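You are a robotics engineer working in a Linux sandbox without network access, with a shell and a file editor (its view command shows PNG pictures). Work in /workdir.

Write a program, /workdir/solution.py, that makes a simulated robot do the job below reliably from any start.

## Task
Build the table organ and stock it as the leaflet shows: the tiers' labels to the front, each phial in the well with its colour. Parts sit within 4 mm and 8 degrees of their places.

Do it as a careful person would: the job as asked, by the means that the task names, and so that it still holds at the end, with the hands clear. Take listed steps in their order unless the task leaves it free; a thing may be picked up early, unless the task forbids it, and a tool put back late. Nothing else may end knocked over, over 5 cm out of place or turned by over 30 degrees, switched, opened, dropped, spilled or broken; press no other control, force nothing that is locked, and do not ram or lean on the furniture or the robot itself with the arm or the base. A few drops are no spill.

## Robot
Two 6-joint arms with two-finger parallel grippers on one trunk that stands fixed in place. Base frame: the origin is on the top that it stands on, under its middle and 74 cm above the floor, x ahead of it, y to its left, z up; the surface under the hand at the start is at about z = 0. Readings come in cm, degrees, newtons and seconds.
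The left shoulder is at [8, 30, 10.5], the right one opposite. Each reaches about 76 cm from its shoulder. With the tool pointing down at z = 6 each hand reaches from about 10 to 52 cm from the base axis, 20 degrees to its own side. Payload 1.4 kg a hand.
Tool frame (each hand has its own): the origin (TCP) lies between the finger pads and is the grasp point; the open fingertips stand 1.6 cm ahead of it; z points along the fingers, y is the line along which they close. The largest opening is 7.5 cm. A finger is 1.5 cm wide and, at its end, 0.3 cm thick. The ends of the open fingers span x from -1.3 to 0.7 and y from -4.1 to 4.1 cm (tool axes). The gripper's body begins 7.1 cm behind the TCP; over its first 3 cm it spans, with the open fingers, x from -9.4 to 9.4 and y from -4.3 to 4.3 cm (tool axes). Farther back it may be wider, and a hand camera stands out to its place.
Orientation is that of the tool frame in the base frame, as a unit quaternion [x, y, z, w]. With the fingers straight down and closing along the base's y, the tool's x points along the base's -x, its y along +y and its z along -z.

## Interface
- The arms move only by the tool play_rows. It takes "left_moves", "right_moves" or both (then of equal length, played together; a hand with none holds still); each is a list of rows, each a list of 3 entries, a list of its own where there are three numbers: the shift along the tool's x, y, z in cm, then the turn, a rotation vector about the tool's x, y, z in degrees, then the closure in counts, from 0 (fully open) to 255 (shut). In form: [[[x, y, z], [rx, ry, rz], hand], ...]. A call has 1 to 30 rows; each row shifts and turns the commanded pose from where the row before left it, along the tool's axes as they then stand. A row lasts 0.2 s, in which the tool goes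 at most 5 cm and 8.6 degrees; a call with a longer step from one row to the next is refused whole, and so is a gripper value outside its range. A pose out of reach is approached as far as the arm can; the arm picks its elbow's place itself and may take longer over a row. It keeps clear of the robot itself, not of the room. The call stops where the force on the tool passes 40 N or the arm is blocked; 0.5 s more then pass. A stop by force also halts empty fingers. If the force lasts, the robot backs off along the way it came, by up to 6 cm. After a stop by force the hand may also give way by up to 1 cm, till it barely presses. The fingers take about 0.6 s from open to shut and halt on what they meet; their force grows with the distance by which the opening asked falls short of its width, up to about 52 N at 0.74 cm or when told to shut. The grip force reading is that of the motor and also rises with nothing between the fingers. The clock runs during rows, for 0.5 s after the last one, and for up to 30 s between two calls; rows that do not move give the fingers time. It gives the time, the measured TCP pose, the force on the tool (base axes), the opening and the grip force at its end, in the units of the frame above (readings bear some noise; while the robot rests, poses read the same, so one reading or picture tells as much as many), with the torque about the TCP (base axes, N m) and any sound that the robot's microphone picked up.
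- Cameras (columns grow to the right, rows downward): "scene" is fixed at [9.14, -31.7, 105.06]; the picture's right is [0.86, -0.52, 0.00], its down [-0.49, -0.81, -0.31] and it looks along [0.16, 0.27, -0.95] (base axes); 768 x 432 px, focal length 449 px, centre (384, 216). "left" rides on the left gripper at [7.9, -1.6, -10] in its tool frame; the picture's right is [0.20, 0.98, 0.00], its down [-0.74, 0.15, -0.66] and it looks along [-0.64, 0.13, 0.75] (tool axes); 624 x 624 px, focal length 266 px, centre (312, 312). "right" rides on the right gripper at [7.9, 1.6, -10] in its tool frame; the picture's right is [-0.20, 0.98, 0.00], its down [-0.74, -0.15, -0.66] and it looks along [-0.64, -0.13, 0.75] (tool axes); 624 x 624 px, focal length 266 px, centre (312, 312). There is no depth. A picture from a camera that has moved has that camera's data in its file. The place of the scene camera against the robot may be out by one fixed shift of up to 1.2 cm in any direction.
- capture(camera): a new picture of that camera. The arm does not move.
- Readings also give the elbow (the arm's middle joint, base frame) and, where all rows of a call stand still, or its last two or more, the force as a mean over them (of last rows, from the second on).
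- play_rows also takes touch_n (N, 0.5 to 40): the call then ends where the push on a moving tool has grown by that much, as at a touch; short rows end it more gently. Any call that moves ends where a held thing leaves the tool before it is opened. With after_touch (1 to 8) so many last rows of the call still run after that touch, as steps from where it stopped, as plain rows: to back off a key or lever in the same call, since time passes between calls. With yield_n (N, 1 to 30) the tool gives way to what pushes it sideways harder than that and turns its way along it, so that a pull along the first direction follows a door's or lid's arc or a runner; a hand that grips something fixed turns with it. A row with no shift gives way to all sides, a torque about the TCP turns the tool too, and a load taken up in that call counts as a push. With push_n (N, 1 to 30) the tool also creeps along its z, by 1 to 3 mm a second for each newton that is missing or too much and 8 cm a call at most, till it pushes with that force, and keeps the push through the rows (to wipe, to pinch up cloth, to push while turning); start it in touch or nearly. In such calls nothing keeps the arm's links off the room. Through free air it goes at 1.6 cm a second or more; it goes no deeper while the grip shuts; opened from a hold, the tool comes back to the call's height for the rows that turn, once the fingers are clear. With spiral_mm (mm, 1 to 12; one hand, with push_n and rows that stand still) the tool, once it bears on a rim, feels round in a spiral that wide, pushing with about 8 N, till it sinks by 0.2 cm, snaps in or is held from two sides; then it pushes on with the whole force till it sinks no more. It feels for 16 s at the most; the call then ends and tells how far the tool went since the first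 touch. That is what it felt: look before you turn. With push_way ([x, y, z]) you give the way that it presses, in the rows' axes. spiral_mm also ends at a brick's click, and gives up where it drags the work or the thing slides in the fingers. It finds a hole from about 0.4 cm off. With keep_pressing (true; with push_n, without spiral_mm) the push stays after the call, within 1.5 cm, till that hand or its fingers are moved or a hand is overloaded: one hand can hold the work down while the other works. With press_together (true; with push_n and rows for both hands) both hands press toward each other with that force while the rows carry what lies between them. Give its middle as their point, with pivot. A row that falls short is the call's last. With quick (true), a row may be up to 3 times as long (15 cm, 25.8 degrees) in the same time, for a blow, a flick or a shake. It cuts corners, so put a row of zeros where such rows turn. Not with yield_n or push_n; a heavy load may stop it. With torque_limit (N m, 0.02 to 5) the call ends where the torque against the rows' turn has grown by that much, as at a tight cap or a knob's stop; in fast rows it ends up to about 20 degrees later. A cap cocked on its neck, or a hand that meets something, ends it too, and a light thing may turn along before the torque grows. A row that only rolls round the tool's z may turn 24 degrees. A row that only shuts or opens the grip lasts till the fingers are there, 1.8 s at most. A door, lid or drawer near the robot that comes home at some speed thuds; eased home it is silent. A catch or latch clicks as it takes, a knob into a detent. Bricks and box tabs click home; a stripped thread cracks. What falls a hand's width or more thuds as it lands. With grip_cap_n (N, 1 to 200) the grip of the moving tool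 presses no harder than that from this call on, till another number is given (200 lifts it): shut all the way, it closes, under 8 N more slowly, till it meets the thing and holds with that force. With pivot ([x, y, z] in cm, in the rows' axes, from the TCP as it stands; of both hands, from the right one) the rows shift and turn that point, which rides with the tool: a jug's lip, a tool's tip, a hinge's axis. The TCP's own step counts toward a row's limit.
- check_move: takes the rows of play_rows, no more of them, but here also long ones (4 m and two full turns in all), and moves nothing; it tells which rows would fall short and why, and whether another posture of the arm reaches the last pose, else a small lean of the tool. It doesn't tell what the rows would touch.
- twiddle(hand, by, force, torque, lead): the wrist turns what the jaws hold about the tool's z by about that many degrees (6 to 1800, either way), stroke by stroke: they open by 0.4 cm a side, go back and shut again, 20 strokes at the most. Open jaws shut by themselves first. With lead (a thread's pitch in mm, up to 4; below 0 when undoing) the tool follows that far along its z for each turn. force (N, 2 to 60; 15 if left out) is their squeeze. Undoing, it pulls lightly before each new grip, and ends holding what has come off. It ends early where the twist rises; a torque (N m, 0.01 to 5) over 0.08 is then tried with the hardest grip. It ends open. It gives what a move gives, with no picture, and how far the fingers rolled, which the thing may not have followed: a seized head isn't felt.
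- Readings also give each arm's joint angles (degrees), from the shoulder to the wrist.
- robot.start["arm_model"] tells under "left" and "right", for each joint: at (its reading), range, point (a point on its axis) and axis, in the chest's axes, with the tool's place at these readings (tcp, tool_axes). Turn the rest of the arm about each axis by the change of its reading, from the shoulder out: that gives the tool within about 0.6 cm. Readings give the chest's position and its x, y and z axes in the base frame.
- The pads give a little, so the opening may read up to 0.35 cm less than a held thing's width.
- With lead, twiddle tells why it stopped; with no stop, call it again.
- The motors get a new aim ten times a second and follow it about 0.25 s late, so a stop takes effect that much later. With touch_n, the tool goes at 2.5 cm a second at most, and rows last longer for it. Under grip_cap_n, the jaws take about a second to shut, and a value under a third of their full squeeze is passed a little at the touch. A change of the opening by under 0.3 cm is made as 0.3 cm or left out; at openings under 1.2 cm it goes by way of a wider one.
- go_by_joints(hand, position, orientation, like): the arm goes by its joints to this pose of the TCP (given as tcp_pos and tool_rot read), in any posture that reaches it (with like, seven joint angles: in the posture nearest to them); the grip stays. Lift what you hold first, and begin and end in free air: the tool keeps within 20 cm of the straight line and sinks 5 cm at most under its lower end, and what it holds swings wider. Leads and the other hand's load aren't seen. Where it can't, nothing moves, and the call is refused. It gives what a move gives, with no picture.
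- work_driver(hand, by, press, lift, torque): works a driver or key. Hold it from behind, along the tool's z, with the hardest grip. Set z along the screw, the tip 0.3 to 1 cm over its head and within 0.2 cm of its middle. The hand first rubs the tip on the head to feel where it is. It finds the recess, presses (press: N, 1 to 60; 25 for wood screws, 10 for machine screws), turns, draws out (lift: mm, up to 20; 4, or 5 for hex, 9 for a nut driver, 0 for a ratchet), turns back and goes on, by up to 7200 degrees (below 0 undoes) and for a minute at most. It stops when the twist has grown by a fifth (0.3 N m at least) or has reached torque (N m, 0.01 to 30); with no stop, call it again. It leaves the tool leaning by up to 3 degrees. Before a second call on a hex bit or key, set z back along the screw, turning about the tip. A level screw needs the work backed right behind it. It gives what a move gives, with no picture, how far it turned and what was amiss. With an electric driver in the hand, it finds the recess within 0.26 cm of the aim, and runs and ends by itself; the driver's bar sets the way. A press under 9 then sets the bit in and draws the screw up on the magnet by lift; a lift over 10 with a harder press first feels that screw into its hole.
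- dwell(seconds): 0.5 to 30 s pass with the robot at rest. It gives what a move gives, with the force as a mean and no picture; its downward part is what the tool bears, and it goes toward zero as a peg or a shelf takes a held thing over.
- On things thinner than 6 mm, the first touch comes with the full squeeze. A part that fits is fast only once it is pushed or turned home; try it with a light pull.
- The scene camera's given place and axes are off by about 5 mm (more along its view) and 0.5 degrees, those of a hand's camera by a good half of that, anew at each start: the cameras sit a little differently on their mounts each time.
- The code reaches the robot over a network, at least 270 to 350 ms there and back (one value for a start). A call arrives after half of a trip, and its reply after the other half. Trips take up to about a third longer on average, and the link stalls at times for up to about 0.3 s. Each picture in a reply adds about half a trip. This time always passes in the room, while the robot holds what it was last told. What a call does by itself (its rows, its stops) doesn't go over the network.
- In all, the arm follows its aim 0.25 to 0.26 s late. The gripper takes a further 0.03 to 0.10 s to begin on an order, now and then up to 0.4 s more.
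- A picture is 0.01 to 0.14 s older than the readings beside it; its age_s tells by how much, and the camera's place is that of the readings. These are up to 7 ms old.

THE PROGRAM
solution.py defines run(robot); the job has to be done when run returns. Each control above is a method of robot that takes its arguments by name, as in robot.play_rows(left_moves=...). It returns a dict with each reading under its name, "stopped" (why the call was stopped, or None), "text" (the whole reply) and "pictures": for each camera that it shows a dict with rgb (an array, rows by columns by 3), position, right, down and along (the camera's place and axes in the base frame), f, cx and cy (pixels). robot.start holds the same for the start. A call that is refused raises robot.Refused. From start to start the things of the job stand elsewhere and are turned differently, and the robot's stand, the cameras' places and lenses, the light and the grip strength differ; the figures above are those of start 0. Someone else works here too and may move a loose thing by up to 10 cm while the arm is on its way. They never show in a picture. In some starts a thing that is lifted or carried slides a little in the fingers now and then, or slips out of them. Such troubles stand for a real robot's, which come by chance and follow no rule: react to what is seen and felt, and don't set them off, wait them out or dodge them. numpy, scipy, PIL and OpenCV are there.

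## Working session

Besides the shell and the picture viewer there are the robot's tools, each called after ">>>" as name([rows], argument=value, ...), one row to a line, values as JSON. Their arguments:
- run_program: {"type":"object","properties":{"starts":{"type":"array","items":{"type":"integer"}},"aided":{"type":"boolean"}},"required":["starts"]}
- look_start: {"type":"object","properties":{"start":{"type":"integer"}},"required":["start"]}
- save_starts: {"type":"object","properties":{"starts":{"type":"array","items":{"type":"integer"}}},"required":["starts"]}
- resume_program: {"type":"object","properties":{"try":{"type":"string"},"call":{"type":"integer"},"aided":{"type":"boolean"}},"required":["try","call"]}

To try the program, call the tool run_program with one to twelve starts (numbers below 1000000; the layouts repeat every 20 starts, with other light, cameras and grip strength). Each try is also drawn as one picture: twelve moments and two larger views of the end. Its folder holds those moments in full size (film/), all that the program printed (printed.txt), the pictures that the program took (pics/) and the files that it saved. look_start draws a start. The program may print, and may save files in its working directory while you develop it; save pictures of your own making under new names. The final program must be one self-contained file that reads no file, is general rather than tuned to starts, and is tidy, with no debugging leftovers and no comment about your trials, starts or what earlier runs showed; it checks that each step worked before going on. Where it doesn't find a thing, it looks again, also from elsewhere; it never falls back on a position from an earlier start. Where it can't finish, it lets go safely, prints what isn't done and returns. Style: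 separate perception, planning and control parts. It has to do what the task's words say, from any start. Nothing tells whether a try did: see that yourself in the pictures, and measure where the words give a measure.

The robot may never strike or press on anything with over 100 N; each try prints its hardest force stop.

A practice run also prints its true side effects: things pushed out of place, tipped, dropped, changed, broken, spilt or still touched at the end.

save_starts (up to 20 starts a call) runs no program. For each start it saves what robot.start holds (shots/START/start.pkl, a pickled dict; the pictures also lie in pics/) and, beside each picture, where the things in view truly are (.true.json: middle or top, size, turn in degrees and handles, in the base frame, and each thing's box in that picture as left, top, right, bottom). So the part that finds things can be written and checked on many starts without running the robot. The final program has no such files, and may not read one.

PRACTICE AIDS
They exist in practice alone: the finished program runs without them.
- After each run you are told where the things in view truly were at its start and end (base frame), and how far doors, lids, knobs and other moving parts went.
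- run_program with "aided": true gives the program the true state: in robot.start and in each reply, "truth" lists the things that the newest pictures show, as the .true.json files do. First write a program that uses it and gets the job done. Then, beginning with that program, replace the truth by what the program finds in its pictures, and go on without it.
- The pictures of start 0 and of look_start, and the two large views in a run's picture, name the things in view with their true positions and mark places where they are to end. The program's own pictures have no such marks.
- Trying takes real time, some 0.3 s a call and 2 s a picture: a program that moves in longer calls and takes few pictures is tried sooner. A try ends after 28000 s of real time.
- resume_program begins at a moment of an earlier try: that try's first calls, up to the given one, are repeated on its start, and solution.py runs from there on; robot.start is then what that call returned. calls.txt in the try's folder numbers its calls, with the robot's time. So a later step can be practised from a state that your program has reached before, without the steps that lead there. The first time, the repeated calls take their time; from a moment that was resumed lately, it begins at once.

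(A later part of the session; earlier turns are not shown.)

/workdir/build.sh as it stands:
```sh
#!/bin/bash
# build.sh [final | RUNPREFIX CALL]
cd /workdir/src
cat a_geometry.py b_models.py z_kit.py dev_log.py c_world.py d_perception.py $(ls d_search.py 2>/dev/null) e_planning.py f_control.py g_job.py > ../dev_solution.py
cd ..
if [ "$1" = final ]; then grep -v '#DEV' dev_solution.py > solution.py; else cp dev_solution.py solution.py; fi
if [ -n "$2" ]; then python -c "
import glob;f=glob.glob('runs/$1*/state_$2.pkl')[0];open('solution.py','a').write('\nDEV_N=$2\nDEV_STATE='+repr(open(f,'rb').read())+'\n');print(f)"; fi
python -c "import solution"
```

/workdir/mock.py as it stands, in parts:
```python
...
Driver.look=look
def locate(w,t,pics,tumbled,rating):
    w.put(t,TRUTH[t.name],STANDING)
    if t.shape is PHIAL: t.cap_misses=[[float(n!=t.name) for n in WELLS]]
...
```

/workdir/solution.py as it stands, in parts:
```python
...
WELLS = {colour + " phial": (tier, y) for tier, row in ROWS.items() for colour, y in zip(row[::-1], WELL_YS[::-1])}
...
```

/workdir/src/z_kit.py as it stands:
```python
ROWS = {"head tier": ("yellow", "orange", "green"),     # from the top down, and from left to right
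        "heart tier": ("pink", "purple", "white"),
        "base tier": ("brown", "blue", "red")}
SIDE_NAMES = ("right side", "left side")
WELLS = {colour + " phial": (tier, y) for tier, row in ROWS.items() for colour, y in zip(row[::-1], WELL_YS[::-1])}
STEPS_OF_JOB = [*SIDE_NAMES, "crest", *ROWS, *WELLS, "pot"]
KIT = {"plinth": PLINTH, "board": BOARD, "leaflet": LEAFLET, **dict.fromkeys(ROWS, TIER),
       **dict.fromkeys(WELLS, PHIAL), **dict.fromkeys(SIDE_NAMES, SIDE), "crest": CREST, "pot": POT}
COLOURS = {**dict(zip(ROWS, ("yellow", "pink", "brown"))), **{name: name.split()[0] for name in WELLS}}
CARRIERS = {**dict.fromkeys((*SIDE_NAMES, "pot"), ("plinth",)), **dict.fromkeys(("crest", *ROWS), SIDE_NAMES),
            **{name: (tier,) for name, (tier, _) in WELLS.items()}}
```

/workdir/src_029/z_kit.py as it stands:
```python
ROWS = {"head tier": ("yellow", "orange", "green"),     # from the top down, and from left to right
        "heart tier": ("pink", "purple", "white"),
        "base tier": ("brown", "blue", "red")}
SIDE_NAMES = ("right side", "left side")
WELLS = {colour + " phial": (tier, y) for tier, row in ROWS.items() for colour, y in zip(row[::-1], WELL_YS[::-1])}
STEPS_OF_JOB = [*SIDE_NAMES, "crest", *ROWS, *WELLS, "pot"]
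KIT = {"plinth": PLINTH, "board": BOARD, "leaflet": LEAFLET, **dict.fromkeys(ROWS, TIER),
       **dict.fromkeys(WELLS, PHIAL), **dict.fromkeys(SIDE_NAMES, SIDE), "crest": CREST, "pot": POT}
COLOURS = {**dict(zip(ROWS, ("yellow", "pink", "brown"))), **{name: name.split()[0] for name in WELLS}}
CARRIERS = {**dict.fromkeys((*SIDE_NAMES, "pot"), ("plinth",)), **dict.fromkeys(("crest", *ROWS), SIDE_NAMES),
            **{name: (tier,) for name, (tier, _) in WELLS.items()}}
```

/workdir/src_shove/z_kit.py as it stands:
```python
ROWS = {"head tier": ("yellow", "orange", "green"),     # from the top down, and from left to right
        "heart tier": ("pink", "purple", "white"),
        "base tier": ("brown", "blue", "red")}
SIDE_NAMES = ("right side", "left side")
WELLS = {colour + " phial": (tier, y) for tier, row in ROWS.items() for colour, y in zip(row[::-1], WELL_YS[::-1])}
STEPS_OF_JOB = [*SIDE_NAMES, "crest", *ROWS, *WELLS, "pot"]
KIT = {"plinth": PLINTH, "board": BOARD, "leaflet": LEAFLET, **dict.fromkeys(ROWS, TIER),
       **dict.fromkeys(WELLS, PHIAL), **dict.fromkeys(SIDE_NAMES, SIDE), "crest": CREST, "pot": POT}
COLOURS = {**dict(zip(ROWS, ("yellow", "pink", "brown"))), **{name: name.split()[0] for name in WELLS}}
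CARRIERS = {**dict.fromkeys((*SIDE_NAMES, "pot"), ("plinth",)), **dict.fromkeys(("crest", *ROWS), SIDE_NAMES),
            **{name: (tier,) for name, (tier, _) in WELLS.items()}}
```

```bash
cd /workdir && export OMP_NUM_THREADS=1 && sed -i 's/^def locate(w,t,pics,tumbled,rating):/def locate(w,t,pics,tumbled,rating,radius):/' mock.py && sed -n 60,90p mock.py && (timeout 550 python mock.py 0 2 > /tmp/m1.txt 2>&1 & timeout 550 python mock.py 4 8 > /tmp/m2.txt 2>&1; wait); tail -n 6 /tmp/m1.txt; tail -n 6 /tmp/m2.txt
```

```text
            TRUTH[th.name]=p;log('DROP',th.name,carry(p,th.shape.middle[None])[0],p[2,:3])
        return dict(st,t=s.t,stopped=None)
def look(self,arm):
    p=View(arm);w=self.world
    if w['plinth'].local is None:
        for n in('plinth','board'): w.put(w[n],TRUTH[n],STANDING)
    p.matched={t:.7 for t in w.known()};p.over_board=inverse(w['board'].pose)@p.camera;self.last_picture=p;self.robot.n+=1
    for t in w.known():
        if t.shape is TIER and t.label_votes==0 and RANDOM.random()<.5: t.label_votes=1
    return p
Driver.look=look
def locate(w,t,pics,tumbled,rating,radius):
    w.put(t,TRUTH[t.name],STANDING)
    if t.shape is PHIAL: t.cap_misses=[[float(n!=t.name) for n in WELLS]]
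World.sight_fingers=lambda *a:0
_init=Job.__init__
def init(s,r):
    global JOB;JOB=s;_init(s,r)
Job.__init__=init
for s in [int(a) for a in sys.argv[1:] if '=' not in a]:
    TRUTH=truth(s);OUT.clear();t0=time.time();r=Robot(s);RANDOM=np.random.default_rng(s+int(OPT.get('seed',0)))
    print('==',s,end=' ');run(r)
    print(f'  cpu {time.time()-t0:.0f}s sim {r.t:.0f}s calls {r.n} gap {r.mingap:.2f}')
    for l in OUT:
        if VERB or not(l.startswith('MOVE') and 'final' in l): print('   ',l)
    sys.stdout.flush()
== 0 The organ is built and stocked.
  cpu 8s sim 638s calls 443 gap 0.47
== 2 The organ is built and stocked.
  cpu 9s sim 631s calls 439 gap 0.44
not in truth red phial [25.  16.   1.2]
== 8 The organ is built and stocked.
  cpu 19s sim 733s calls 511 gap 0.30
    MOVE heart tier right 4.55 [ 28.12 -57.75   0.  ] tilt 10 t=196 rss=None
    MOVE pot left 2.7 [23.38 34.22  1.4 ] tilt 100 t=623 rss=None
    MOVE pot left 2.7 [36.45 28.33  1.2 ] tilt 55 t=653 rss=None
```

```bash
cd /workdir && cat src/e_planning.py
```

```text
# ======================================================================================
# Planning
# ======================================================================================

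# A part's pose, the way up from it, and how deep the part sits in its seat there.
Stand = namedtuple("Stand", "pose lift depth", defaults=[(0, 0, 3), 0])
Move = namedtuple("Move", "thing arm grip start end final")   # start and end are stands
# The tool's pose at the touch, its way from there, and the part's pose after each cm.
Shove = namedtuple("Shove", "thing arm touch way poses")

OPEN = 7.5
FAR = 3.0           # gaps wider than this don't matter
DETOUR = 5.0        # the cost of a move as such
GOOD_PLAN = 13.0    # a plan this cheap is taken without looking further
NO_GRIP = 40.0      # what a place without any grip counts for after a shove
SHUT_IN = 9.0       # a part whose best grip costs more is hard to get at


class Space:
    """The table and a list of solids (shape, pose) that a hand has to keep off."""

    def __init__(self, solids):
        self.solids = []
        for shape, pose in solids:
            corners = carry(pose, shape.corners)
            self.solids.append((shape, inverse(pose), corners.min(0) - FAR, corners.max(0) + FAR))

    def gap(self, tools, balls):
        """The narrowest gap between the balls and the solids, for each tool pose."""
        points = carry(tools, balls[:, :3]).reshape(-1, 3)
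        radii = np.tile(balls[:, 3], len(points) // len(balls))
        lows = np.ascontiguousarray(points.T - radii, np.float32)
        highs = np.ascontiguousarray(points.T + radii, np.float32)
        gaps = np.minimum(lows[Z], FAR)
        for shape, back, low, high in self.solids:
            near = np.flatnonzero((lows[Z] < high[Z]) & (lows[Y] < high[Y]) & (highs[Y] > low[Y])
                                  & (lows[X] < high[X]) & (highs[X] > low[X]))
            if len(near):
                away = shape.distance(carry(back, points[near])) - radii[near]
                gaps[near] = np.minimum(gaps[near], away)
        return gaps.reshape(tools.shape[:-2] + (len(balls),)).min(-1)


def park_pose(arm):
    return tool_pose((26, -33 * arm.sign, 22), 0, 23)


def solids_of(layout, without=None):
    return [(KIT[name], pose) for name, pose in layout.items() if name != without]


def loose_things(layout, thing):
    """The table and all other things but the board."""
    return Space([solid for solid in solids_of(layout, thing.name) if solid[0] is not BOARD])


def space_for(world, arm, busy=()):
    """What the arm has to keep off at present."""
    other = arm.other
    solids = [(FIXTURES, np.eye(4)), (IDLE_HAND, other.tool())]
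    if other.load:
        solids += [(other.load.shape, other.load.pose), *((BUSY_HAND, tool) for tool in (other.tool(), *busy))]
    return Space(solids_of(world.layout()) + solids)


def space_in(layout, arm, name):
    """What the arm would have to keep off in this layout to move that part, with the other arm parked."""
    return Space(solids_of(layout, name) + [(FIXTURES, np.eye(4)), (IDLE_HAND, park_pose(arm.other))])


def across_sides(layout, x, z):
    """A pose midway between the same point of both sides, with its y axis through both."""
    right, left = (carry(layout[name], np.array([[x, 0, z]]))[0] for name in SIDE_NAMES)
    across = unit(left - right)
    forward = unit(np.cross(across, layout["plinth"][:3, Z]))
    return frame(np.c_[forward, across, np.cross(forward, across)], (left + right) / 2)


def seat_of(layout, name):
    """Where a part belongs, from the poses of the parts that carry it."""
    if name in SIDE_NAMES:
        channel = shift(CHANNEL_X, CHANNEL_Y * (2 * SIDE_NAMES.index(name) - 1), PLINTH_TOP)
        return Stand(layout["plinth"] @ channel, (0, 0, 3), CHANNEL_TOP - PLINTH_TOP)
    if name in ROWS:
        step = 2 - list(ROWS).index(name)
        return Stand(across_sides(layout, PIN_XS[step], STEPS[step][1]), (-1.2, 0, 3), PIN_HEIGHT)
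    if name in WELLS:
        tier, y = WELLS[name]
        return Stand(layout[tier] @ shift(0, y, WELL_FLOOR), (0, 0, 2.8), TIER_TOP - WELL_FLOOR)
    if name == "crest":
        return Stand(across_sides(layout, FORK_X, FORK_BOTTOM), (0, 0, 3.3), POST_TOP - FORK_BOTTOM)
    return Stand(layout["plinth"] @ shift(RING_X, 0, PLINTH_TOP), (0, 0, 2.4), RING_TOP - PLINTH_TOP)


def is_seated(layout, name, cm, degrees):
    """Whether a part is that near to its seat."""
    if not all(each in layout for each in (name, *CARRIERS[name])):
        return False
    shape, pose = KIT[name], layout[name]
    seat = nearest_twin(shape, seat_of(layout, name).pose, pose)
    return (length(carry(pose, shape.keys) - carry(seat, shape.keys)).max() < cm
            and np.degrees(length(twist_between(seat, pose)[3:])) < degrees)


def nearest_twin(shape, pose, near):
    """Of the poses that look the same as this one, the one that is turned most like near."""
    if shape.round:
        axes = pose[:3, :3].T @ near[:3, :3]
        return pose @ turn(Z, np.degrees(np.arctan2(axes[1, 0] - axes[0, 1], axes[0, 0] + axes[1, 1])))
    twins = pose @ shape.twins
    return twins[length(twist_between(twins, near)[:, 3:]).argmin()]


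def strain(arm, joints):
    """Cost of a posture: a stretched arm, a wrist bent far sideways, a joint near its end."""
    return ((np.maximum(60 - joints[..., 2], 0) / 15) ** 2 + ((joints[..., 4] - 90) / 35) ** 2
            + (np.maximum(10 - arm.linkage.margin(joints), 0) / 8) ** 2)


def arm_gap(arm, space, joints, tools, balls):
    """The narrowest gap of the hand's balls and of the forearm."""
    links = arm.linkage.links(joints)[0]
    along = np.linspace(0, 1, 5)[:, None]
    forearm = links[..., 1:2, :] * (1 - along) + links[..., 2:3, :] * along
    places = (shift(*arm.linkage.foot) @ turn(Z, arm.sign * joints[..., :1])
              @ shift(forearm[..., 0], 0, forearm[..., 1]))
    return np.minimum(space.gap(tools, balls), space.gap(places, np.array([[0, 0, 0, 4.0]])).min(-1))


def grip_costs(arm, space, shape, stand, grips):
    """For each grip of a part at this stand: its cost, and the twin pose that is best for it."""
    poses = stand.pose @ shape.twins
    tools = poses[:, None] @ np.array([grip.pose for grip in grips])
    aways = np.array([grip.away for grip in grips], float)
    openings = np.array([grip.opening for grip in grips])
    costs = np.full(tools.shape[:2], np.inf)
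    likely = (tools[..., Z, Z] < 0.1) & (tools[..., Z, 3] - 11 * tools[..., Z, Z] > 8)
    likely &= arm.linkage.margin(arm.linkage.backward(tools)) > -8
    for opening in set(openings):
        twin, grip = np.nonzero(likely & (openings == opening))
        if not len(twin):
            continue
        at, away = tools[twin, grip], aways[grip].T
        stops = np.stack([at, at @ shift(*away / 2), at @ shift(*away), shift(*stand.lift) @ at], 1)
        joints = arm.joints_for(stops, 1)
        fit = arm.linkage.margin(joints).min(1) > 1
        if not fit.any():
            continue
        balls = hand_balls(opening, arm.sign)
        own = Space([(shape, stand.pose)]).gap(at[fit], balls[balls[:, Z] < -1])
        gap = np.minimum(arm_gap(arm, space, joints[fit], stops[fit], balls).min(1), 2 * own)
        cost = strain(arm, joints[fit]).max(1) + (np.maximum(1.3 - gap, 0) / 0.5) ** 2
        costs[twin[fit], grip[fit]] = np.where(gap > 0.15, cost, np.inf)
    return costs.min(0) + [grip.cost / 2 for grip in grips], poses[costs.argmin(0)]


def ease_of_grip(world, layout, name):
    """The cost of the best grip on a part in this layout."""
    shape = KIT[name]
    return min(grip_costs(arm, space_in(layout, arm, name), shape, Stand(layout[name]), shape.grips)[0].min()
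               for arm in world.arms)


def free_stands(layout, thing, apart):
    """Clear places where a part can be set down: its racks, then others in random order."""
    shape, board = thing.shape, layout["board"]
    loose = loose_things(layout, thing)
    low, high = BOARD.boxes[0, :, :2]
    stands = []
    for rest in shape.rests:
        if rest is not shape.rests[0] and rest[Z, :3] @ thing.pose[Z, :3] < 0.7 and not (
                shape.round and thing.pose[Z, Z] < 0.7):
            continue
        outline = carry(rest, shape.points[::len(shape.points) // 40]) * [1, 1, 0]
        x, y = RANDOM.uniform(low - (4, 12), high + (0, 12), (int(300 * shape.radius ** 2), 2)).T
        places = shift(x, y) @ turn(Z, 15 * RANDOM.integers(24, size=len(x)))
        rim = carry(places, outline)[..., :2]
        on_board = ((rim > low + 0.3) & (rim < high - 0.3)).all((1, 2))
        beside = ((rim < low - 1) | (rim > high + 1)).all(1).any(1) & (rim > low - (6, 16)).all((1, 2))
        beside &= (rim < high + (0, 16)).all((1, 2))
        places = board @ (shift(z=-BOARD_TOP * beside) @ places)[on_board | beside]
        balls = np.c_[outline + [0, 0, 1.12], np.zeros(len(outline))]
        clear = Space(solids_of(layout, thing.name)).gap(places, balls) > 1.1
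        clear &= loose.gap(shift(z=2) @ places, balls) > apart
        stands += [Stand(place @ rest) for place in places[clear]]
    racks = [board @ rack for rack in shape.racks]
    return ([Stand(rack) for rack in racks if loose.gap(rack, shape.hull) > 0.9]
            + [stands[i] for i in RANDOM.permutation(len(stands))])


def plan_move(world, thing, later=None, whim=0.0):
    """The next move that brings a part toward its seat, or None.

    Where no good grip serves both ends, the way leads over free places. With a later layout, the
    move only sets the part aside, where it can be taken on from then. Whim varies the choice of grip.
    """
    shape, name, now = thing.shape, thing.name, world.layout()
    layouts = [now, later] if later else [now]
    spaces = [[space_in(layout, arm, name) for arm in world.arms] for layout in layouts]
    whims = RANDOM.uniform(0, whim, (2, len(shape.grips)))
    goal = seat_of(layouts[-1], name)
    start = Stand(thing.pose)
    if length(goal.pose[:3, 3] - thing.pose[:3, 3]) < goal.depth + 1:
        start = goal._replace(pose=thing.pose)
    stands, costs, poses, spare, batch = [], [], [], None, [start, goal]
    while True:
        for stand in batch:
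            found = [[grip_costs(arm, space, shape, stand, shape.grips) for arm, space in zip(world.arms, pair)]
                     for pair in spaces]
            stands.append(stand)
            costs.append([[cost for cost, _ in pair] for pair in found])
            poses.append([pose for _, pose in found[0]])
        first, then = np.array(costs)[:, 0] + whims, np.array(costs)[:, -1]
        if not (np.isfinite(first[0]).any() and np.isfinite(then[1]).any()):
            return None
        legs = (then[:, None] + then[None]).min((2, 3)) + DETOUR
        to_goal = np.where(np.arange(len(stands)) == 1, 0, np.inf)
        for _ in range(3):
            to_goal = np.minimum(to_goal, (legs + to_goal).min(1))
        totals = (first[0] + first).min((1, 2)) + DETOUR + to_goal
        totals[:2 if later else 1] = np.inf
        if totals.min() <= GOOD_PLAN + whim + 0.15 * (len(stands) - 2) or len(stands) > 250:
            break
        spare = free_stands(now, thing, 2.8 if later else 1.1) if spare is None else spare
        if not spare:
            break
        batch, spare = spare[:30], spare[30:]
    end = totals.argmin()
    if not np.isfinite(totals[end]):
        return None
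    arm, grip = np.unravel_index((first[0] + first[end]).argmin(), first[0].shape)
    return Move(thing, world.arms[arm], shape.grips[grip], start._replace(pose=poses[0][arm][grip]),
                stands[end]._replace(pose=poses[end][arm][grip]), end == 1)


def pushes(thing):
    """Square pushes on a part: a point low on its rim, the way, and the part's pose after each cm."""
    shape, pose = thing.shape, thing.pose
    centre = carry(pose, shape.centre[None])[0]
    points, longest = carry(pose, shape.points) - centre, pose[:3, np.ptp(shape.corners, axis=0).argmax()]
    for angle, share in product((0, 90, 180, 270), (0, -0.5, 0.5, -0.85, 0.85)):
        axes = turn(Z, np.degrees(np.arctan2(longest[Y], longest[X])) + angle)[:3, :3]
        ahead, aside, height = (points @ axes).T
        lever = share * abs(aside).max()
        lane = abs(aside - lever) < 0.7
        rolls = shape.round and abs(longest[Z]) < 0.7 and angle % 180
        if lane.any() and not rolls and not 0 < abs(lever) < 3.5:
            rear = lane & (ahead < ahead[lane].min() + 0.4)
            rim = centre + axes @ (ahead[rear].min(), lever, height[rear].min() + 0.35)
            spin = -np.degrees(lever / (lever ** 2 + np.mean(ahead ** 2 + aside ** 2)))
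            cms = np.arange(min(14, 30 / (abs(spin) + 1e-6)))
            yield rim, axes[:, X], (shift(*(rim + np.outer(cms, axes[:, X])).T) @ turn(Z, spin * cms)
                                    @ shift(*-rim) @ pose)


def fingers_behind(arm, thing, rim, way):
    """Tool poses in easy reach at which the shut fingers, coming this way, meet a part squarely."""
    count, balls = 600, hand_balls(0, arm.sign)
    tools = shift(z=RANDOM.uniform(0, 0.2, count)) @ tool_pose(rim, *RANDOM.uniform(0, (360, 50), (count, 2)).T)
    tools = tools @ turn(Z, RANDOM.uniform(0, 360, count)) @ shift(z=-1.55)
    tools = tools[arm.linkage.margin(arm.linkage.backward(tools)) > 0][:120]
    tools = shift(*np.outer(way, np.arange(-4, 0.5, 0.25)))[:, None] @ tools
    points = carry(inverse(thing.pose) @ tools, balls[:, :3])
    gaps = (thing.shape.distance(points.reshape(-1, 3)).reshape(points.shape[:-1]) - balls[:, 3]).min(-1)
    first, each = (gaps < 0.1).argmax(0), np.arange(gaps.shape[1])
    return tools[first, each][(first > 2) & (gaps[first - 3, each] > gaps[first, each] + 0.55)]


def plan_shove(world, layout, thing):
    """The cost of the shove that would bring a part to where it is easiest to grip, and that shove or None."""
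    loose, board, best = loose_things(layout, thing), Space([(BOARD, layout["board"])]), (np.inf, None)
    for (rim, way, poses), arm in product(pushes(thing), world.arms):
        clear = in_work_area(poses[:, :3, 3])
        for space, lift in ((loose, 0.3), (board, 0.6)):
            gaps = space.gap(shift(z=lift) @ poses, thing.shape.hull)
            clear &= gaps > min(gaps[0] - 0.25, -0.05)
        poses, touches = poses[np.cumprod(clear) > 0][:-1], fingers_behind(arm, thing, rim, way)
        if len(poses) < 3 or not len(touches):
            continue
        stops = [shift(*-0.5 * way[:2], [4, 2, 1, 0]), shift(*np.outer(way, np.arange(len(poses))))]
        tools = np.concatenate(stops) @ touches[:, None]
        joints, balls = arm.joints_for(tools, 1), hand_balls(0, arm.sign)
        balls[:, 3] += np.clip(-0.15 * balls[:, Z], 0, 0.6)     # a pushing hand sways
        gap = arm_gap(arm, space_in(layout, arm, thing.name), joints, tools, balls)
        costs = strain(arm, joints) / 2 + (np.maximum(0.9 - gap, 0) / 0.4) ** 2
        costs[(gap < 0.15) | (arm.linkage.margin(joints) < 1)] = np.inf
        costs = np.maximum.accumulate(costs, 1)[:, 4:]
        for cm in range(2, len(poses), 2):
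            if costs[:, cm].min() < best[0]:
                ease = ease_of_grip(world, {**layout, thing.name: poses[cm]}, thing.name)
                shove = Shove(thing, arm, touches[costs[:, cm].argmin()], way, poses[:cm + 1])
                outward = np.diff(loose.gap(shift(z=1) @ poses[[0, cm]], thing.shape.hull))[0] > 0.3
                cost = costs[:, cm].min() + min(ease + cm / 6, NO_GRIP - cm / 2 if outward else np.inf)
                best = min(best, (cost, shove), key=lambda option: option[0])
    return best


def plan_room(world, thing, laters, stuck=True):
    """A shove, or a move that sets a neighbour aside, to make a part easier to grip; None if neither helps."""
    now = world.layout()
    ease, (cost, shove) = ease_of_grip(world, now, thing.name), plan_shove(world, now, thing)
    best = (cost + 3, shove) if stuck or cost + 3 < ease else (ease, None)
    points = carry(thing.pose, thing.shape.hull[:, :3])
    apart = {name: KIT[name].distance(carry(inverse(now[name]), points)).min() for name in laters if name != thing.name}
    for name in sorted(apart, key=apart.get)[:3]:
        rest = {other: pose for other, pose in now.items() if other != name}
        eased = ease_of_grip(world, rest, thing.name)
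        cost = 3 + min(eased if eased < ease else np.inf, 3 + plan_shove(world, rest, thing)[0])
        move = cost < best[0] and plan_move(world, world[name], laters[name])
        best = (cost, move) if move else best
    return best[1]


def plan_step(world, names, whim):
    """The next move or shove toward seating the first of these parts, or None.

    A later part that lies on its seat, or that would be shut in by then, is set aside first.
    """
    now, first = world.layout(), names[0]
    later, laters = dict(now), {}
    for name in names:
        laters[name] = dict(later)
        later[name] = seat_of(later, name).pose
    landing = shift(z=[0, 1.5, 3]) @ later[first]
    for name in names[:0:-1]:
        if Space([(KIT[name], now[name])]).gap(landing, KIT[first].hull).min() < 0:
            return plan_move(world, world[name], laters[name]) or plan_room(world, world[name], laters)
    for name in names[1:]:
        if length(now[name][:2, 3] - now["plinth"][:2, 3]) < 24:
            cost = ease_of_grip(world, laters[name], name)
            if cost > SHUT_IN and ease_of_grip(world, now, name) < cost - 3:
                move = plan_move(world, world[name], laters[name])
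                if move:
                    return move
    move = plan_move(world, world[first], whim=whim)
    return move if move and whim < 5 else plan_room(world, world[first], laters, not move) or move


def can_deliver(world, move):
    """Whether the hand reaches the end of its move, and is clear there, with the part as it is held now."""
    thing, arm = move.thing, move.arm
    tool = move.end.pose @ inverse(thing.local)
    joints = arm.joints_for(tool)
    balls = hand_balls(move.grip.opening, arm.sign)
    gap = arm_gap(arm, space_in(world.layout(), arm, thing.name), joints, tool, balls[balls[:, Z] < -1])
    return arm.linkage.margin(joints) > -1 and gap > 0


def plan_set_down(world, move):
    """Moves that would take the held part of a failed move out of the hand, best first.

    If it can't be set down level as it is held now, the hand goes where it would have gone with a true grip.
    """
    thing, arm, shape, layout = move.thing, move.arm, move.thing.shape, world.layout()
    space = space_in(layout, arm, thing.name)
    stands = [move.start._replace(depth=0), *free_stands(layout, thing, 1.1)[:150]]
    options = []
    for grip, extra in ((move.grip._replace(pose=inverse(thing.local)), 0), (move.grip, 50)):
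        for stand in stands + [move.end] * (not extra):
            (cost,), (pose,) = grip_costs(arm, space, shape, stand, [grip])
            if cost < np.inf:
                held = pose @ grip.pose @ thing.local
                too_low = carry(pose, shape.corners)[:, Z].min() - carry(held, shape.corners)[:, Z].min()
                end = stand._replace(pose=shift(z=max(too_low, 0)) @ held)
                cost += extra + 5 * (stand is not stands[0]) + 30 * (stand is move.end)
                options.append((cost, move._replace(end=end, final=move.final and stand is move.end)))
    return [option for _, option in sorted(options, key=lambda option: option[0])]


def plan_path(arm, space, goal, balls):
    """Joint angles along a smooth, clear path to the goal angles, or None."""
    start = arm.joints
    t = np.linspace(0, 1, 26)[:, None]
    blend = np.hstack([(1 - t) ** 3, 3 * t * (1 - t) ** 2, 3 * t * t * (1 - t), t ** 3])
    end_gaps = space.gap(arm.tool(np.array([start, goal])), balls)
    ends = inverse(arm.linkage.forward(np.array([start, goal]))) @ arm.tool(np.array([start, goal]))
    offsets = nudge(ends[0], t * twist_between(*ends))
    least_margin = min(arm.linkage.margin(start), arm.linkage.margin(goal), 0)

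    def judge(bends):
        knots = np.stack([0 * bends[:, 0] + start, bends[:, 0], bends[:, 1], 0 * bends[:, 0] + goal], 1)
        paths = blend @ knots
        tools = arm.linkage.forward(paths) @ offsets
        steps = length(np.diff(tools[..., :3, 3], axis=1)) + 0.15 * length(np.diff(paths, axis=1))
        gone = np.c_[np.zeros(len(paths)), np.cumsum(steps, 1)]
        needed = np.minimum(end_gaps[0] + 0.15 * gone, end_gaps[1] + 0.15 * (gone[:, -1:] - gone))
        lack = np.maximum(np.minimum(needed, 2.5) - arm_gap(arm, space, paths, tools, balls), 0)
        beyond = np.maximum(least_margin - arm.linkage.margin(paths), 0)
        cost = gone[:, -1] + 60 * (lack ** 2).sum(1) + 60 * lack.max(1) + 20 * beyond.sum(1)
        slack = np.clip(0.6 * needed, 0.15, 1.3)
        return paths, cost, (lack < slack).all(1) & (beyond.max(1) < 1), lack.max(1)

    mean = np.array([start + (goal - start) / 3, start + 2 * (goal - start) / 3])
    paths, cost, clear, lack = judge(mean[None])
    if clear[0] and lack[0] < 0.15:
        return paths[0]
    best = (cost[0], paths[0]) if clear[0] else (np.inf, None)
    scale = np.tile([6.0, 14, 14, 14, 8, 10], (2, 1))
    mean = mean + [0, -8, -6, 0, 0, 0]
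    for attempt in range(14):
        bends = mean + scale * RANDOM.normal(size=(40, 2, 6))
        bends[0] = mean
        paths, cost, clear, lack = judge(bends)
        for i in np.flatnonzero(clear):
            best = min(best, (cost[i], paths[i]), key=lambda path: path[0])
        if (clear & (lack < 0.25)).any() and attempt >= 1 or best[1] is not None and attempt >= 5:
            break
        elite = bends[np.argsort(cost)[:7]]
        mean, scale = elite.mean(0), 0.5 * scale + 0.55 * elite.std(0)
    return best[1]


def plan_view(world, arms, points, floor, normals=None, busy=()):
    """The arm and its clear tool pose, above the floor, that show the points best; or None.

    With normals, the points lie on faces, which are to be seen squarely. Busy are poses
    that the other hand is going to take.
    """
    best = (0, None)
    for arm in arms:
        count, balls = 800, hand_balls(max(arm.width, 4), arm.sign)
        aims = points[RANDOM.integers(len(points), size=count)]
        distance = RANDOM.uniform(18, 36, count)
        sight = arm.mount[:3, 3] + distance[:, None] * (arm.mount[:3, :3] @ unit(np.array([0, -0.35, 1])))
        tools = tool_pose(aims.T, RANDOM.uniform(-110, 110, count), RANDOM.uniform(0, 60, count))
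        tools = tools @ shift(*-sight.T)
        joints = arm.joints_for(tools, 1)
        costs = strain(arm, joints) + length(joints - arm.joints) / 80
        lowest = (carry(tools, balls[:, :3])[..., Z] - balls[:, 3]).min(1)
        fit = np.flatnonzero((arm.linkage.margin(joints) > 4) & (lowest > floor) & (costs < 7))
        if len(fit):
            space = space_for(world, arm, busy) if arm.other.load else space_in(world.layout(), arm, None)
            fit = fit[arm_gap(arm, space, joints[fit], tools[fit], balls) > 0.95 * FAR][:40]
        view = View(arm)
        if not arm.other.load:
            view.other_hand = park_pose(arm.other)
        for i in fit:
            view.camera = tools[i] @ arm.mount
            rays = view.camera[:3, 3] - points
            worth = world.visible(view, points) / np.maximum(length(rays), 25)
            if normals is not None:
                worth *= np.clip((unit(rays) * normals).sum(1), 0, 0.6)
            best = max(best, (worth.sum() / (1 + costs[i] / 8), (arm, tools[i])), key=lambda option: option[0])
    return best[1]
```

```bash
cd /workdir && ./build.sh && cat >> solution.py <<'E'
DEV_DROP={'right side':(0.6,0.3,0.55),'left side':(0.6,0.3,0.55),'head tier':(0.3,0.3,0.55),'heart tier':(0.3,0.3,0.55),'base tier':(0.3,0.3,0.55),'pot':(0.5,0.3,0.55),**{n:(0.1,0.3,0.55) for n in WELLS}}
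E
python -c "import solution"
```

```text
(no output)
```

>>> run_program(starts=[28,31,56,79,95,22])

```text
start 28: the program ran to its end; ended at 1234 s after 451 calls; force stops 0; side effects: none; picture: runs/032_start28/film.png
truly, at the start (base frame, cm): stepped organ side middle [34.5, 5.5, 8.7], turned -90.0 degrees; stepped organ side middle [34.5, 10.0, 8.7], turned -90.0 degrees; organ crest board middle [34.5, -23.5, 3.4], turned 0.0 degrees; base note tier middle [34.5, -37.3, 2.1], turned -180.0 degrees; brown capped phial middle [31.2, 22.0, 4.2], turned -90.0 degrees; blue capped phial middle [37.1, 29.2, 4.2], turned 96.0 degrees; red capped phial middle [25.0, 16.0, 4.2], turned -90.0 degrees; heart note tier middle [38.1, -47.8, 2.1], turned 6.0 degrees; pink capped phial middle [37.4, 16.0, 4.2], turned -90.0 degrees; purple capped phial middle [25.0, 28.0, 4.2], turned -90.0 degrees; white capped phial middle [31.2, 16.0, 4.2], turned -90.0 degrees; head note tier middle [34.5, -29.5, 2.1], turned -180.0 degrees; yellow capped phial middle [37.4, 22.0, 4.2], turned -90.0 degrees; orange capped phial middle [25.0, 22.0, 4.2], turned -90.0 degrees; green capped phial middle [31.2, 28.0, 4.2], turned -90.0 degrees; china blotter pot middle [53.3, 19.3, 1.4], turned -91.0 degrees
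truly, at the end (base frame, cm): stepped organ side middle [35.5, 0.5, 10.3], turned -90.0 degrees; stepped organ side middle [35.5, -17.1, 10.3], turned -90.0 degrees; organ crest board middle [42.8, -7.6, 17.5], turned 90.0 degrees; base note tier middle [34.5, -37.4, 2.1], turned 180.0 degrees; brown capped phial middle [31.2, 22.0, 4.2], turned -90.0 degrees; blue capped phial middle [37.1, 29.2, 4.2], turned 96.0 degrees; red capped phial middle [25.0, 16.0, 4.2], turned -90.0 degrees; heart note tier middle [38.1, -47.8, 2.1], turned 6.0 degrees; pink capped phial middle [37.4, 16.0, 4.2], turned -90.0 degrees; purple capped phial middle [25.0, 28.0, 4.2], turned -90.0 degrees; white capped phial middle [31.2, 16.0, 4.2], turned -90.0 degrees; head note tier middle [32.5, -26.9, 2.1], turned -180.0 degrees; yellow capped phial middle [37.4, 22.0, 4.2], turned -90.0 degrees; orange capped phial middle [25.0, 22.0, 4.2], turned -90.0 degrees; green capped phial middle [31.2, 28.0, 4.2], turned -90.0 degrees; china blotter pot middle [53.3, 19.3, 1.4], turned -91.0 degrees
Stopped: there is no way to move the head tier
Not done: head tier, heart tier, base tier, green phial, orange phial, yellow phial, white phial, purple phial, pink phial, red phial, blue phial, brown phial, pot

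start 31: the program ran to its end; ended at 1681 s after 799 calls; force stops 3, the hardest at 48 N; side effects: none; picture: runs/032_start31/film.png
truly, at the start (base frame, cm): stepped organ side middle [34.5, 5.5, 8.7], turned -90.0 degrees; stepped organ side middle [34.5, 10.0, 8.7], turned -90.0 degrees; organ crest board middle [47.3, -3.8, 3.4], turned 89.0 degrees; base note tier middle [34.5, -37.3, 2.1], turned -180.0 degrees; brown capped phial middle [30.9, 20.9, 4.2], turned -10.0 degrees; blue capped phial middle [37.4, 28.0, 4.2], turned -90.0 degrees; red capped phial middle [25.0, 16.0, 4.2], turned -90.0 degrees; heart note tier middle [38.8, -47.9, 2.1], turned 179.0 degrees; pink capped phial middle [37.4, 16.0, 4.2], turned -90.0 degrees; purple capped phial middle [25.0, 28.0, 4.2], turned -90.0 degrees; white capped phial middle [32.3, 14.8, 4.2], turned -67.0 degrees; head note tier middle [34.5, -29.5, 2.1], turned -180.0 degrees; yellow capped phial middle [37.4, 22.0, 4.2], turned -90.0 degrees; orange capped phial middle [23.8, 22.7, 4.2], turned -169.0 degrees; green capped phial middle [31.2, 28.0, 4.2], turned -90.0 degrees; china blotter pot middle [53.4, 16.5, 1.4], turned -89.0 degrees
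truly, at the end (base frame, cm): stepped organ side middle [33.6, 28.8, 2.9], turned -106.0 degrees; stepped organ side middle [34.6, -1.8, 10.3], turned -85.0 degrees; organ crest board middle [33.2, -65.6, 0.7], turned -4.0 degrees; base note tier middle [32.1, -23.3, 2.1], turned -178.0 degrees; brown capped phial middle [26.8, 34.8, 4.2], turned -8.0 degrees; blue capped phial middle [33.0, 42.1, 4.2], turned -88.0 degrees; red capped phial middle [21.4, 29.8, 4.2], turned -90.0 degrees; heart note tier middle [36.8, -33.7, 2.1], turned -180.0 degrees; pink capped phial middle [33.2, 30.6, 4.2], turned -87.0 degrees; purple capped phial middle [20.6, 41.7, 4.2], turned -88.0 degrees; white capped phial middle [28.2, 28.8, 4.2], turned -66.0 degrees; head note tier middle [31.0, -15.4, 2.1], turned -173.0 degrees; yellow capped phial middle [33.2, 36.1, 4.2], turned -88.0 degrees; orange capped phial middle [19.6, 36.4, 4.2], turned -167.0 degrees; green capped phial middle [26.8, 41.9, 4.2], turned -88.0 degrees; china blotter pot middle [50.9, 21.8, 3.1], turned -46.0 degrees
Stopped: the left side can't be put in as it is held now
Not done: left side, crest, head tier, heart tier, base tier, green phial, orange phial, yellow phial, white phial, purple phial, pink phial, red phial, blue phial, brown phial, pot

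start 56: the program ran to its end; ended at 1144 s after 662 calls; force stops 0; side effects: none; picture: runs/032_start56/film.png
truly, at the start (base frame, cm): stepped organ side middle [34.5, 5.5, 8.7], turned -90.0 degrees; stepped organ side middle [34.5, 10.0, 8.7], turned -90.0 degrees; organ crest board middle [34.5, -23.5, 3.4], turned 0.0 degrees; base note tier middle [34.5, -37.3, 2.1], turned -180.0 degrees; brown capped phial middle [31.2, 22.0, 4.2], turned -90.0 degrees; blue capped phial middle [37.4, 28.0, 4.2], turned -90.0 degrees; red capped phial middle [26.4, 16.9, 4.2], turned -61.0 degrees; heart note tier middle [34.5, -45.1, 2.1], turned -180.0 degrees; pink capped phial middle [37.4, 16.0, 4.2], turned -90.0 degrees; purple capped phial middle [26.2, 26.7, 4.2], turned -106.0 degrees; white capped phial middle [31.2, 16.0, 4.2], turned -90.0 degrees; head note tier middle [34.5, -29.5, 2.1], turned -180.0 degrees; yellow capped phial middle [37.4, 22.0, 4.2], turned -90.0 degrees; orange capped phial middle [25.0, 22.0, 4.2], turned -90.0 degrees; green capped phial middle [31.2, 28.0, 4.2], turned -90.0 degrees; china blotter pot middle [52.3, 17.4, 1.4], turned -90.0 degrees
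truly, at the end (base frame, cm): stepped organ side middle [35.6, -17.8, 10.3], turned -90.0 degrees; stepped organ side middle [35.5, -0.2, 10.3], turned -90.0 degrees; organ crest board middle [43.0, -8.9, 17.5], turned 90.0 degrees; base note tier middle [29.4, -9.0, 6.1], turned -90.0 degrees; brown capped phial middle [29.4, -4.0, 8.7], turned -86.0 degrees; blue capped phial middle [29.5, -8.9, 8.7], turned -99.0 degrees; red capped phial middle [29.5, -13.9, 8.7], turned -105.0 degrees; heart note tier middle [34.4, -9.0, 8.7], turned -90.0 degrees; pink capped phial middle [34.3, -4.1, 11.3], turned -84.0 degrees; purple capped phial middle [34.3, -9.1, 11.3], turned -145.0 degrees; white capped phial middle [34.5, -14.0, 11.3], turned -154.0 degrees; head note tier middle [39.4, -9.0, 11.3], turned -90.0 degrees; yellow capped phial middle [39.4, -4.1, 13.9], turned -86.0 degrees; orange capped phial middle [39.5, -9.1, 13.9], turned 171.0 degrees; green capped phial middle [39.5, -14.1, 13.9], turned -142.0 degrees; china blotter pot middle [24.3, -9.1, 5.9], turned 172.0 degrees
The organ is built and stocked.

start 79: the program ran to its end; ended at 1652 s after 822 calls; force stops 0; side effects: none; picture: runs/032_start79/film.png
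truly, at the start (base frame, cm): stepped organ side middle [29.5, 0.5, 8.7], turned -90.0 degrees; stepped organ side middle [29.5, 5.0, 8.7], turned -90.0 degrees; organ crest board middle [29.5, -28.5, 3.4], turned 0.0 degrees; base note tier middle [29.5, -42.3, 2.1], turned -180.0 degrees; brown capped phial middle [26.2, 17.0, 4.2], turned -90.0 degrees; blue capped phial middle [32.4, 23.0, 4.2], turned -90.0 degrees; red capped phial middle [20.0, 11.0, 4.2], turned -90.0 degrees; heart note tier middle [29.5, -50.1, 2.1], turned -180.0 degrees; pink capped phial middle [32.4, 11.0, 4.2], turned -90.0 degrees; white capped phial middle [27.5, 10.2, 4.2], turned 24.0 degrees; head note tier middle [29.5, -34.5, 2.1], turned -180.0 degrees; yellow capped phial middle [30.7, 16.7, 4.2], turned -98.0 degrees; orange capped phial middle [20.0, 17.0, 4.2], turned -90.0 degrees; china blotter pot middle [47.3, 19.1, 1.4], turned -92.0 degrees; table organ plinth middle [28.5, -14.0, 2.6], turned -90.0 degrees; organ parts board middle [29.5, -14.0, 1.2], turned -90.0 degrees
truly, at the end (base frame, cm): stepped organ side middle [30.5, -22.8, 10.3], turned -90.0 degrees; stepped organ side middle [30.5, -5.2, 10.3], turned -90.0 degrees; organ crest board middle [37.9, -13.9, 17.5], turned 90.0 degrees; base note tier middle [24.3, -14.1, 6.1], turned -90.0 degrees; brown capped phial middle [24.4, -9.1, 8.7], turned -90.0 degrees; blue capped phial middle [24.3, -14.1, 8.7], turned -128.0 degrees; red capped phial middle [24.4, -19.1, 8.7], turned -140.0 degrees; heart note tier middle [29.3, -14.0, 8.7], turned -90.0 degrees; pink capped phial middle [29.4, -9.0, 11.3], turned 133.0 degrees; purple capped phial middle [29.4, -14.0, 11.3], turned -167.0 degrees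; white capped phial middle [29.4, -19.0, 11.3], turned -22.0 degrees; head note tier middle [34.4, -14.1, 11.3], turned -90.0 degrees; yellow capped phial middle [34.3, -9.1, 13.9], turned 143.0 degrees; orange capped phial middle [34.4, -14.1, 13.9], turned -142.0 degrees; green capped phial middle [34.4, -19.1, 13.9], turned 153.0 degrees; china blotter pot middle [19.3, -14.1, 5.9], turned -162.0 degrees
The organ is built and stocked.

start 95: the program ran to its end; ended at 906 s after 502 calls; force stops 0; side effects: none; picture: runs/032_start95/film.png
truly, at the start (base frame, cm): stepped organ side middle [34.5, 5.5, 8.7], turned -90.0 degrees; stepped organ side middle [34.5, 10.0, 8.7], turned -90.0 degrees; organ crest board middle [34.5, -23.5, 3.4], turned 0.0 degrees; base note tier middle [34.5, -37.3, 2.1], turned -180.0 degrees; brown capped phial middle [31.2, 22.0, 4.2], turned -90.0 degrees; blue capped phial middle [37.8, 29.0, 4.2], turned 174.0 degrees; red capped phial middle [26.0, 15.1, 4.2], turned 103.0 degrees; heart note tier middle [34.5, -45.1, 2.1], turned -180.0 degrees; pink capped phial middle [37.4, 16.0, 4.2], turned -90.0 degrees; purple capped phial middle [26.7, 28.9, 4.2], turned -132.0 degrees; white capped phial middle [31.2, 16.0, 4.2], turned -90.0 degrees; head note tier middle [34.5, -29.5, 2.1], turned -180.0 degrees; yellow capped phial middle [37.4, 22.0, 4.2], turned -90.0 degrees; orange capped phial middle [26.0, 23.7, 4.2], turned 170.0 degrees; green capped phial middle [31.2, 28.0, 4.2], turned -90.0 degrees; china blotter pot middle [51.7, 22.8, 1.4], turned 81.0 degrees
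truly, at the end (base frame, cm): stepped organ side middle [35.6, -17.8, 10.3], turned -90.0 degrees; stepped organ side middle [35.5, -0.2, 10.3], turned -90.0 degrees; organ crest board middle [42.9, -9.0, 17.5], turned 90.0 degrees; base note tier middle [29.4, -9.1, 6.1], turned -90.0 degrees; brown capped phial middle [43.1, 12.1, 4.2], turned -98.0 degrees; blue capped phial middle [37.8, 29.0, 4.2], turned 173.0 degrees; red capped phial middle [26.0, 15.1, 4.2], turned 103.0 degrees; heart note tier middle [34.3, -9.0, 8.7], turned -89.0 degrees; pink capped phial middle [34.3, -4.0, 11.3], turned 66.0 degrees; purple capped phial middle [34.4, -9.1, 11.3], turned -170.0 degrees; white capped phial middle [34.5, -14.0, 11.3], turned -104.0 degrees; head note tier middle [39.4, -9.0, 11.3], turned -90.0 degrees; yellow capped phial middle [39.4, -4.0, 13.9], turned -87.0 degrees; orange capped phial middle [39.4, -9.0, 13.9], turned 114.0 degrees; green capped phial middle [39.5, -14.0, 13.9], turned -153.0 degrees; china blotter pot middle [51.7, 22.8, 1.4], turned 81.0 degrees
Stopped: there is no clear path
Not done: red phial, blue phial, brown phial, pot

start 22: the program ran to its end; ended at 871 s after 440 calls; force stops 0; side effects: none; picture: runs/032_start22/film.png
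truly, at the start (base frame, cm): stepped organ side middle [34.5, 0.5, 8.7], turned -90.0 degrees; stepped organ side middle [34.5, 5.0, 8.7], turned -90.0 degrees; organ crest board middle [48.5, -28.4, 2.2], turned -90.0 degrees; base note tier middle [34.5, -42.3, 2.1], turned -180.0 degrees; brown capped phial middle [31.2, 17.0, 4.2], turned -90.0 degrees; blue capped phial middle [37.4, 23.0, 4.2], turned -90.0 degrees; red capped phial middle [25.0, 11.0, 4.2], turned -90.0 degrees; heart note tier middle [34.5, -50.1, 2.1], turned -180.0 degrees; pink capped phial middle [38.6, 9.3, 4.2], turned -58.0 degrees; purple capped phial middle [25.0, 23.0, 4.2], turned -90.0 degrees; white capped phial middle [31.2, 11.0, 4.2], turned -90.0 degrees; head note tier middle [34.5, -34.5, 2.1], turned -180.0 degrees; yellow capped phial middle [37.4, 18.2, 4.2], turned -134.0 degrees; orange capped phial middle [25.0, 17.0, 4.2], turned -90.0 degrees; green capped phial middle [31.2, 23.0, 4.2], turned -90.0 degrees; china blotter pot middle [44.9, 11.4, 4.3], turned -60.0 degrees
truly, at the end (base frame, cm): stepped organ side middle [35.5, -22.8, 10.3], turned -90.0 degrees; stepped organ side middle [35.5, -5.2, 10.3], turned -90.0 degrees; organ crest board middle [42.9, -14.0, 17.5], turned -90.0 degrees; base note tier middle [34.5, -42.3, 2.1], turned -180.0 degrees; blue capped phial middle [37.4, 23.0, 4.2], turned -90.0 degrees; heart note tier middle [42.2, -34.2, 2.1], turned 166.0 degrees; purple capped phial middle [25.0, 23.0, 4.2], turned -90.0 degrees; head note tier middle [39.3, -14.0, 11.3], turned -90.0 degrees; yellow capped phial middle [37.4, 18.2, 4.2], turned -134.0 degrees; orange capped phial middle [25.0, 17.0, 4.2], turned -90.0 degrees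; green capped phial middle [31.2, 23.0, 4.2], turned -90.0 degrees; table organ plinth middle [33.5, -14.0, 2.6], turned -90.0 degrees; organ parts board middle [34.5, -14.0, 1.2], turned -90.0 degrees; purple t-shirt middle [19.5, 61.2, 2.6], its own corners (two of the hem, then the upper outer ends) [[14.0, 58.9, 0.6], [16.6, 63.6, 0.2], [20.4, 57.8, 0.1], [19.3, 75.8, 0.7]], the middle of its top edge [23.5, 65.0, 0.2], 20% lying open; table organ leaflet middle [62.4, -15.3, 13.3], turned -90.0 degrees
Stopped: there is no way to move the heart tier
Not done: heart tier, base tier, green phial, orange phial, yellow phial, white phial, purple phial, pink phial, red phial, blue phial, brown phial, pot
```

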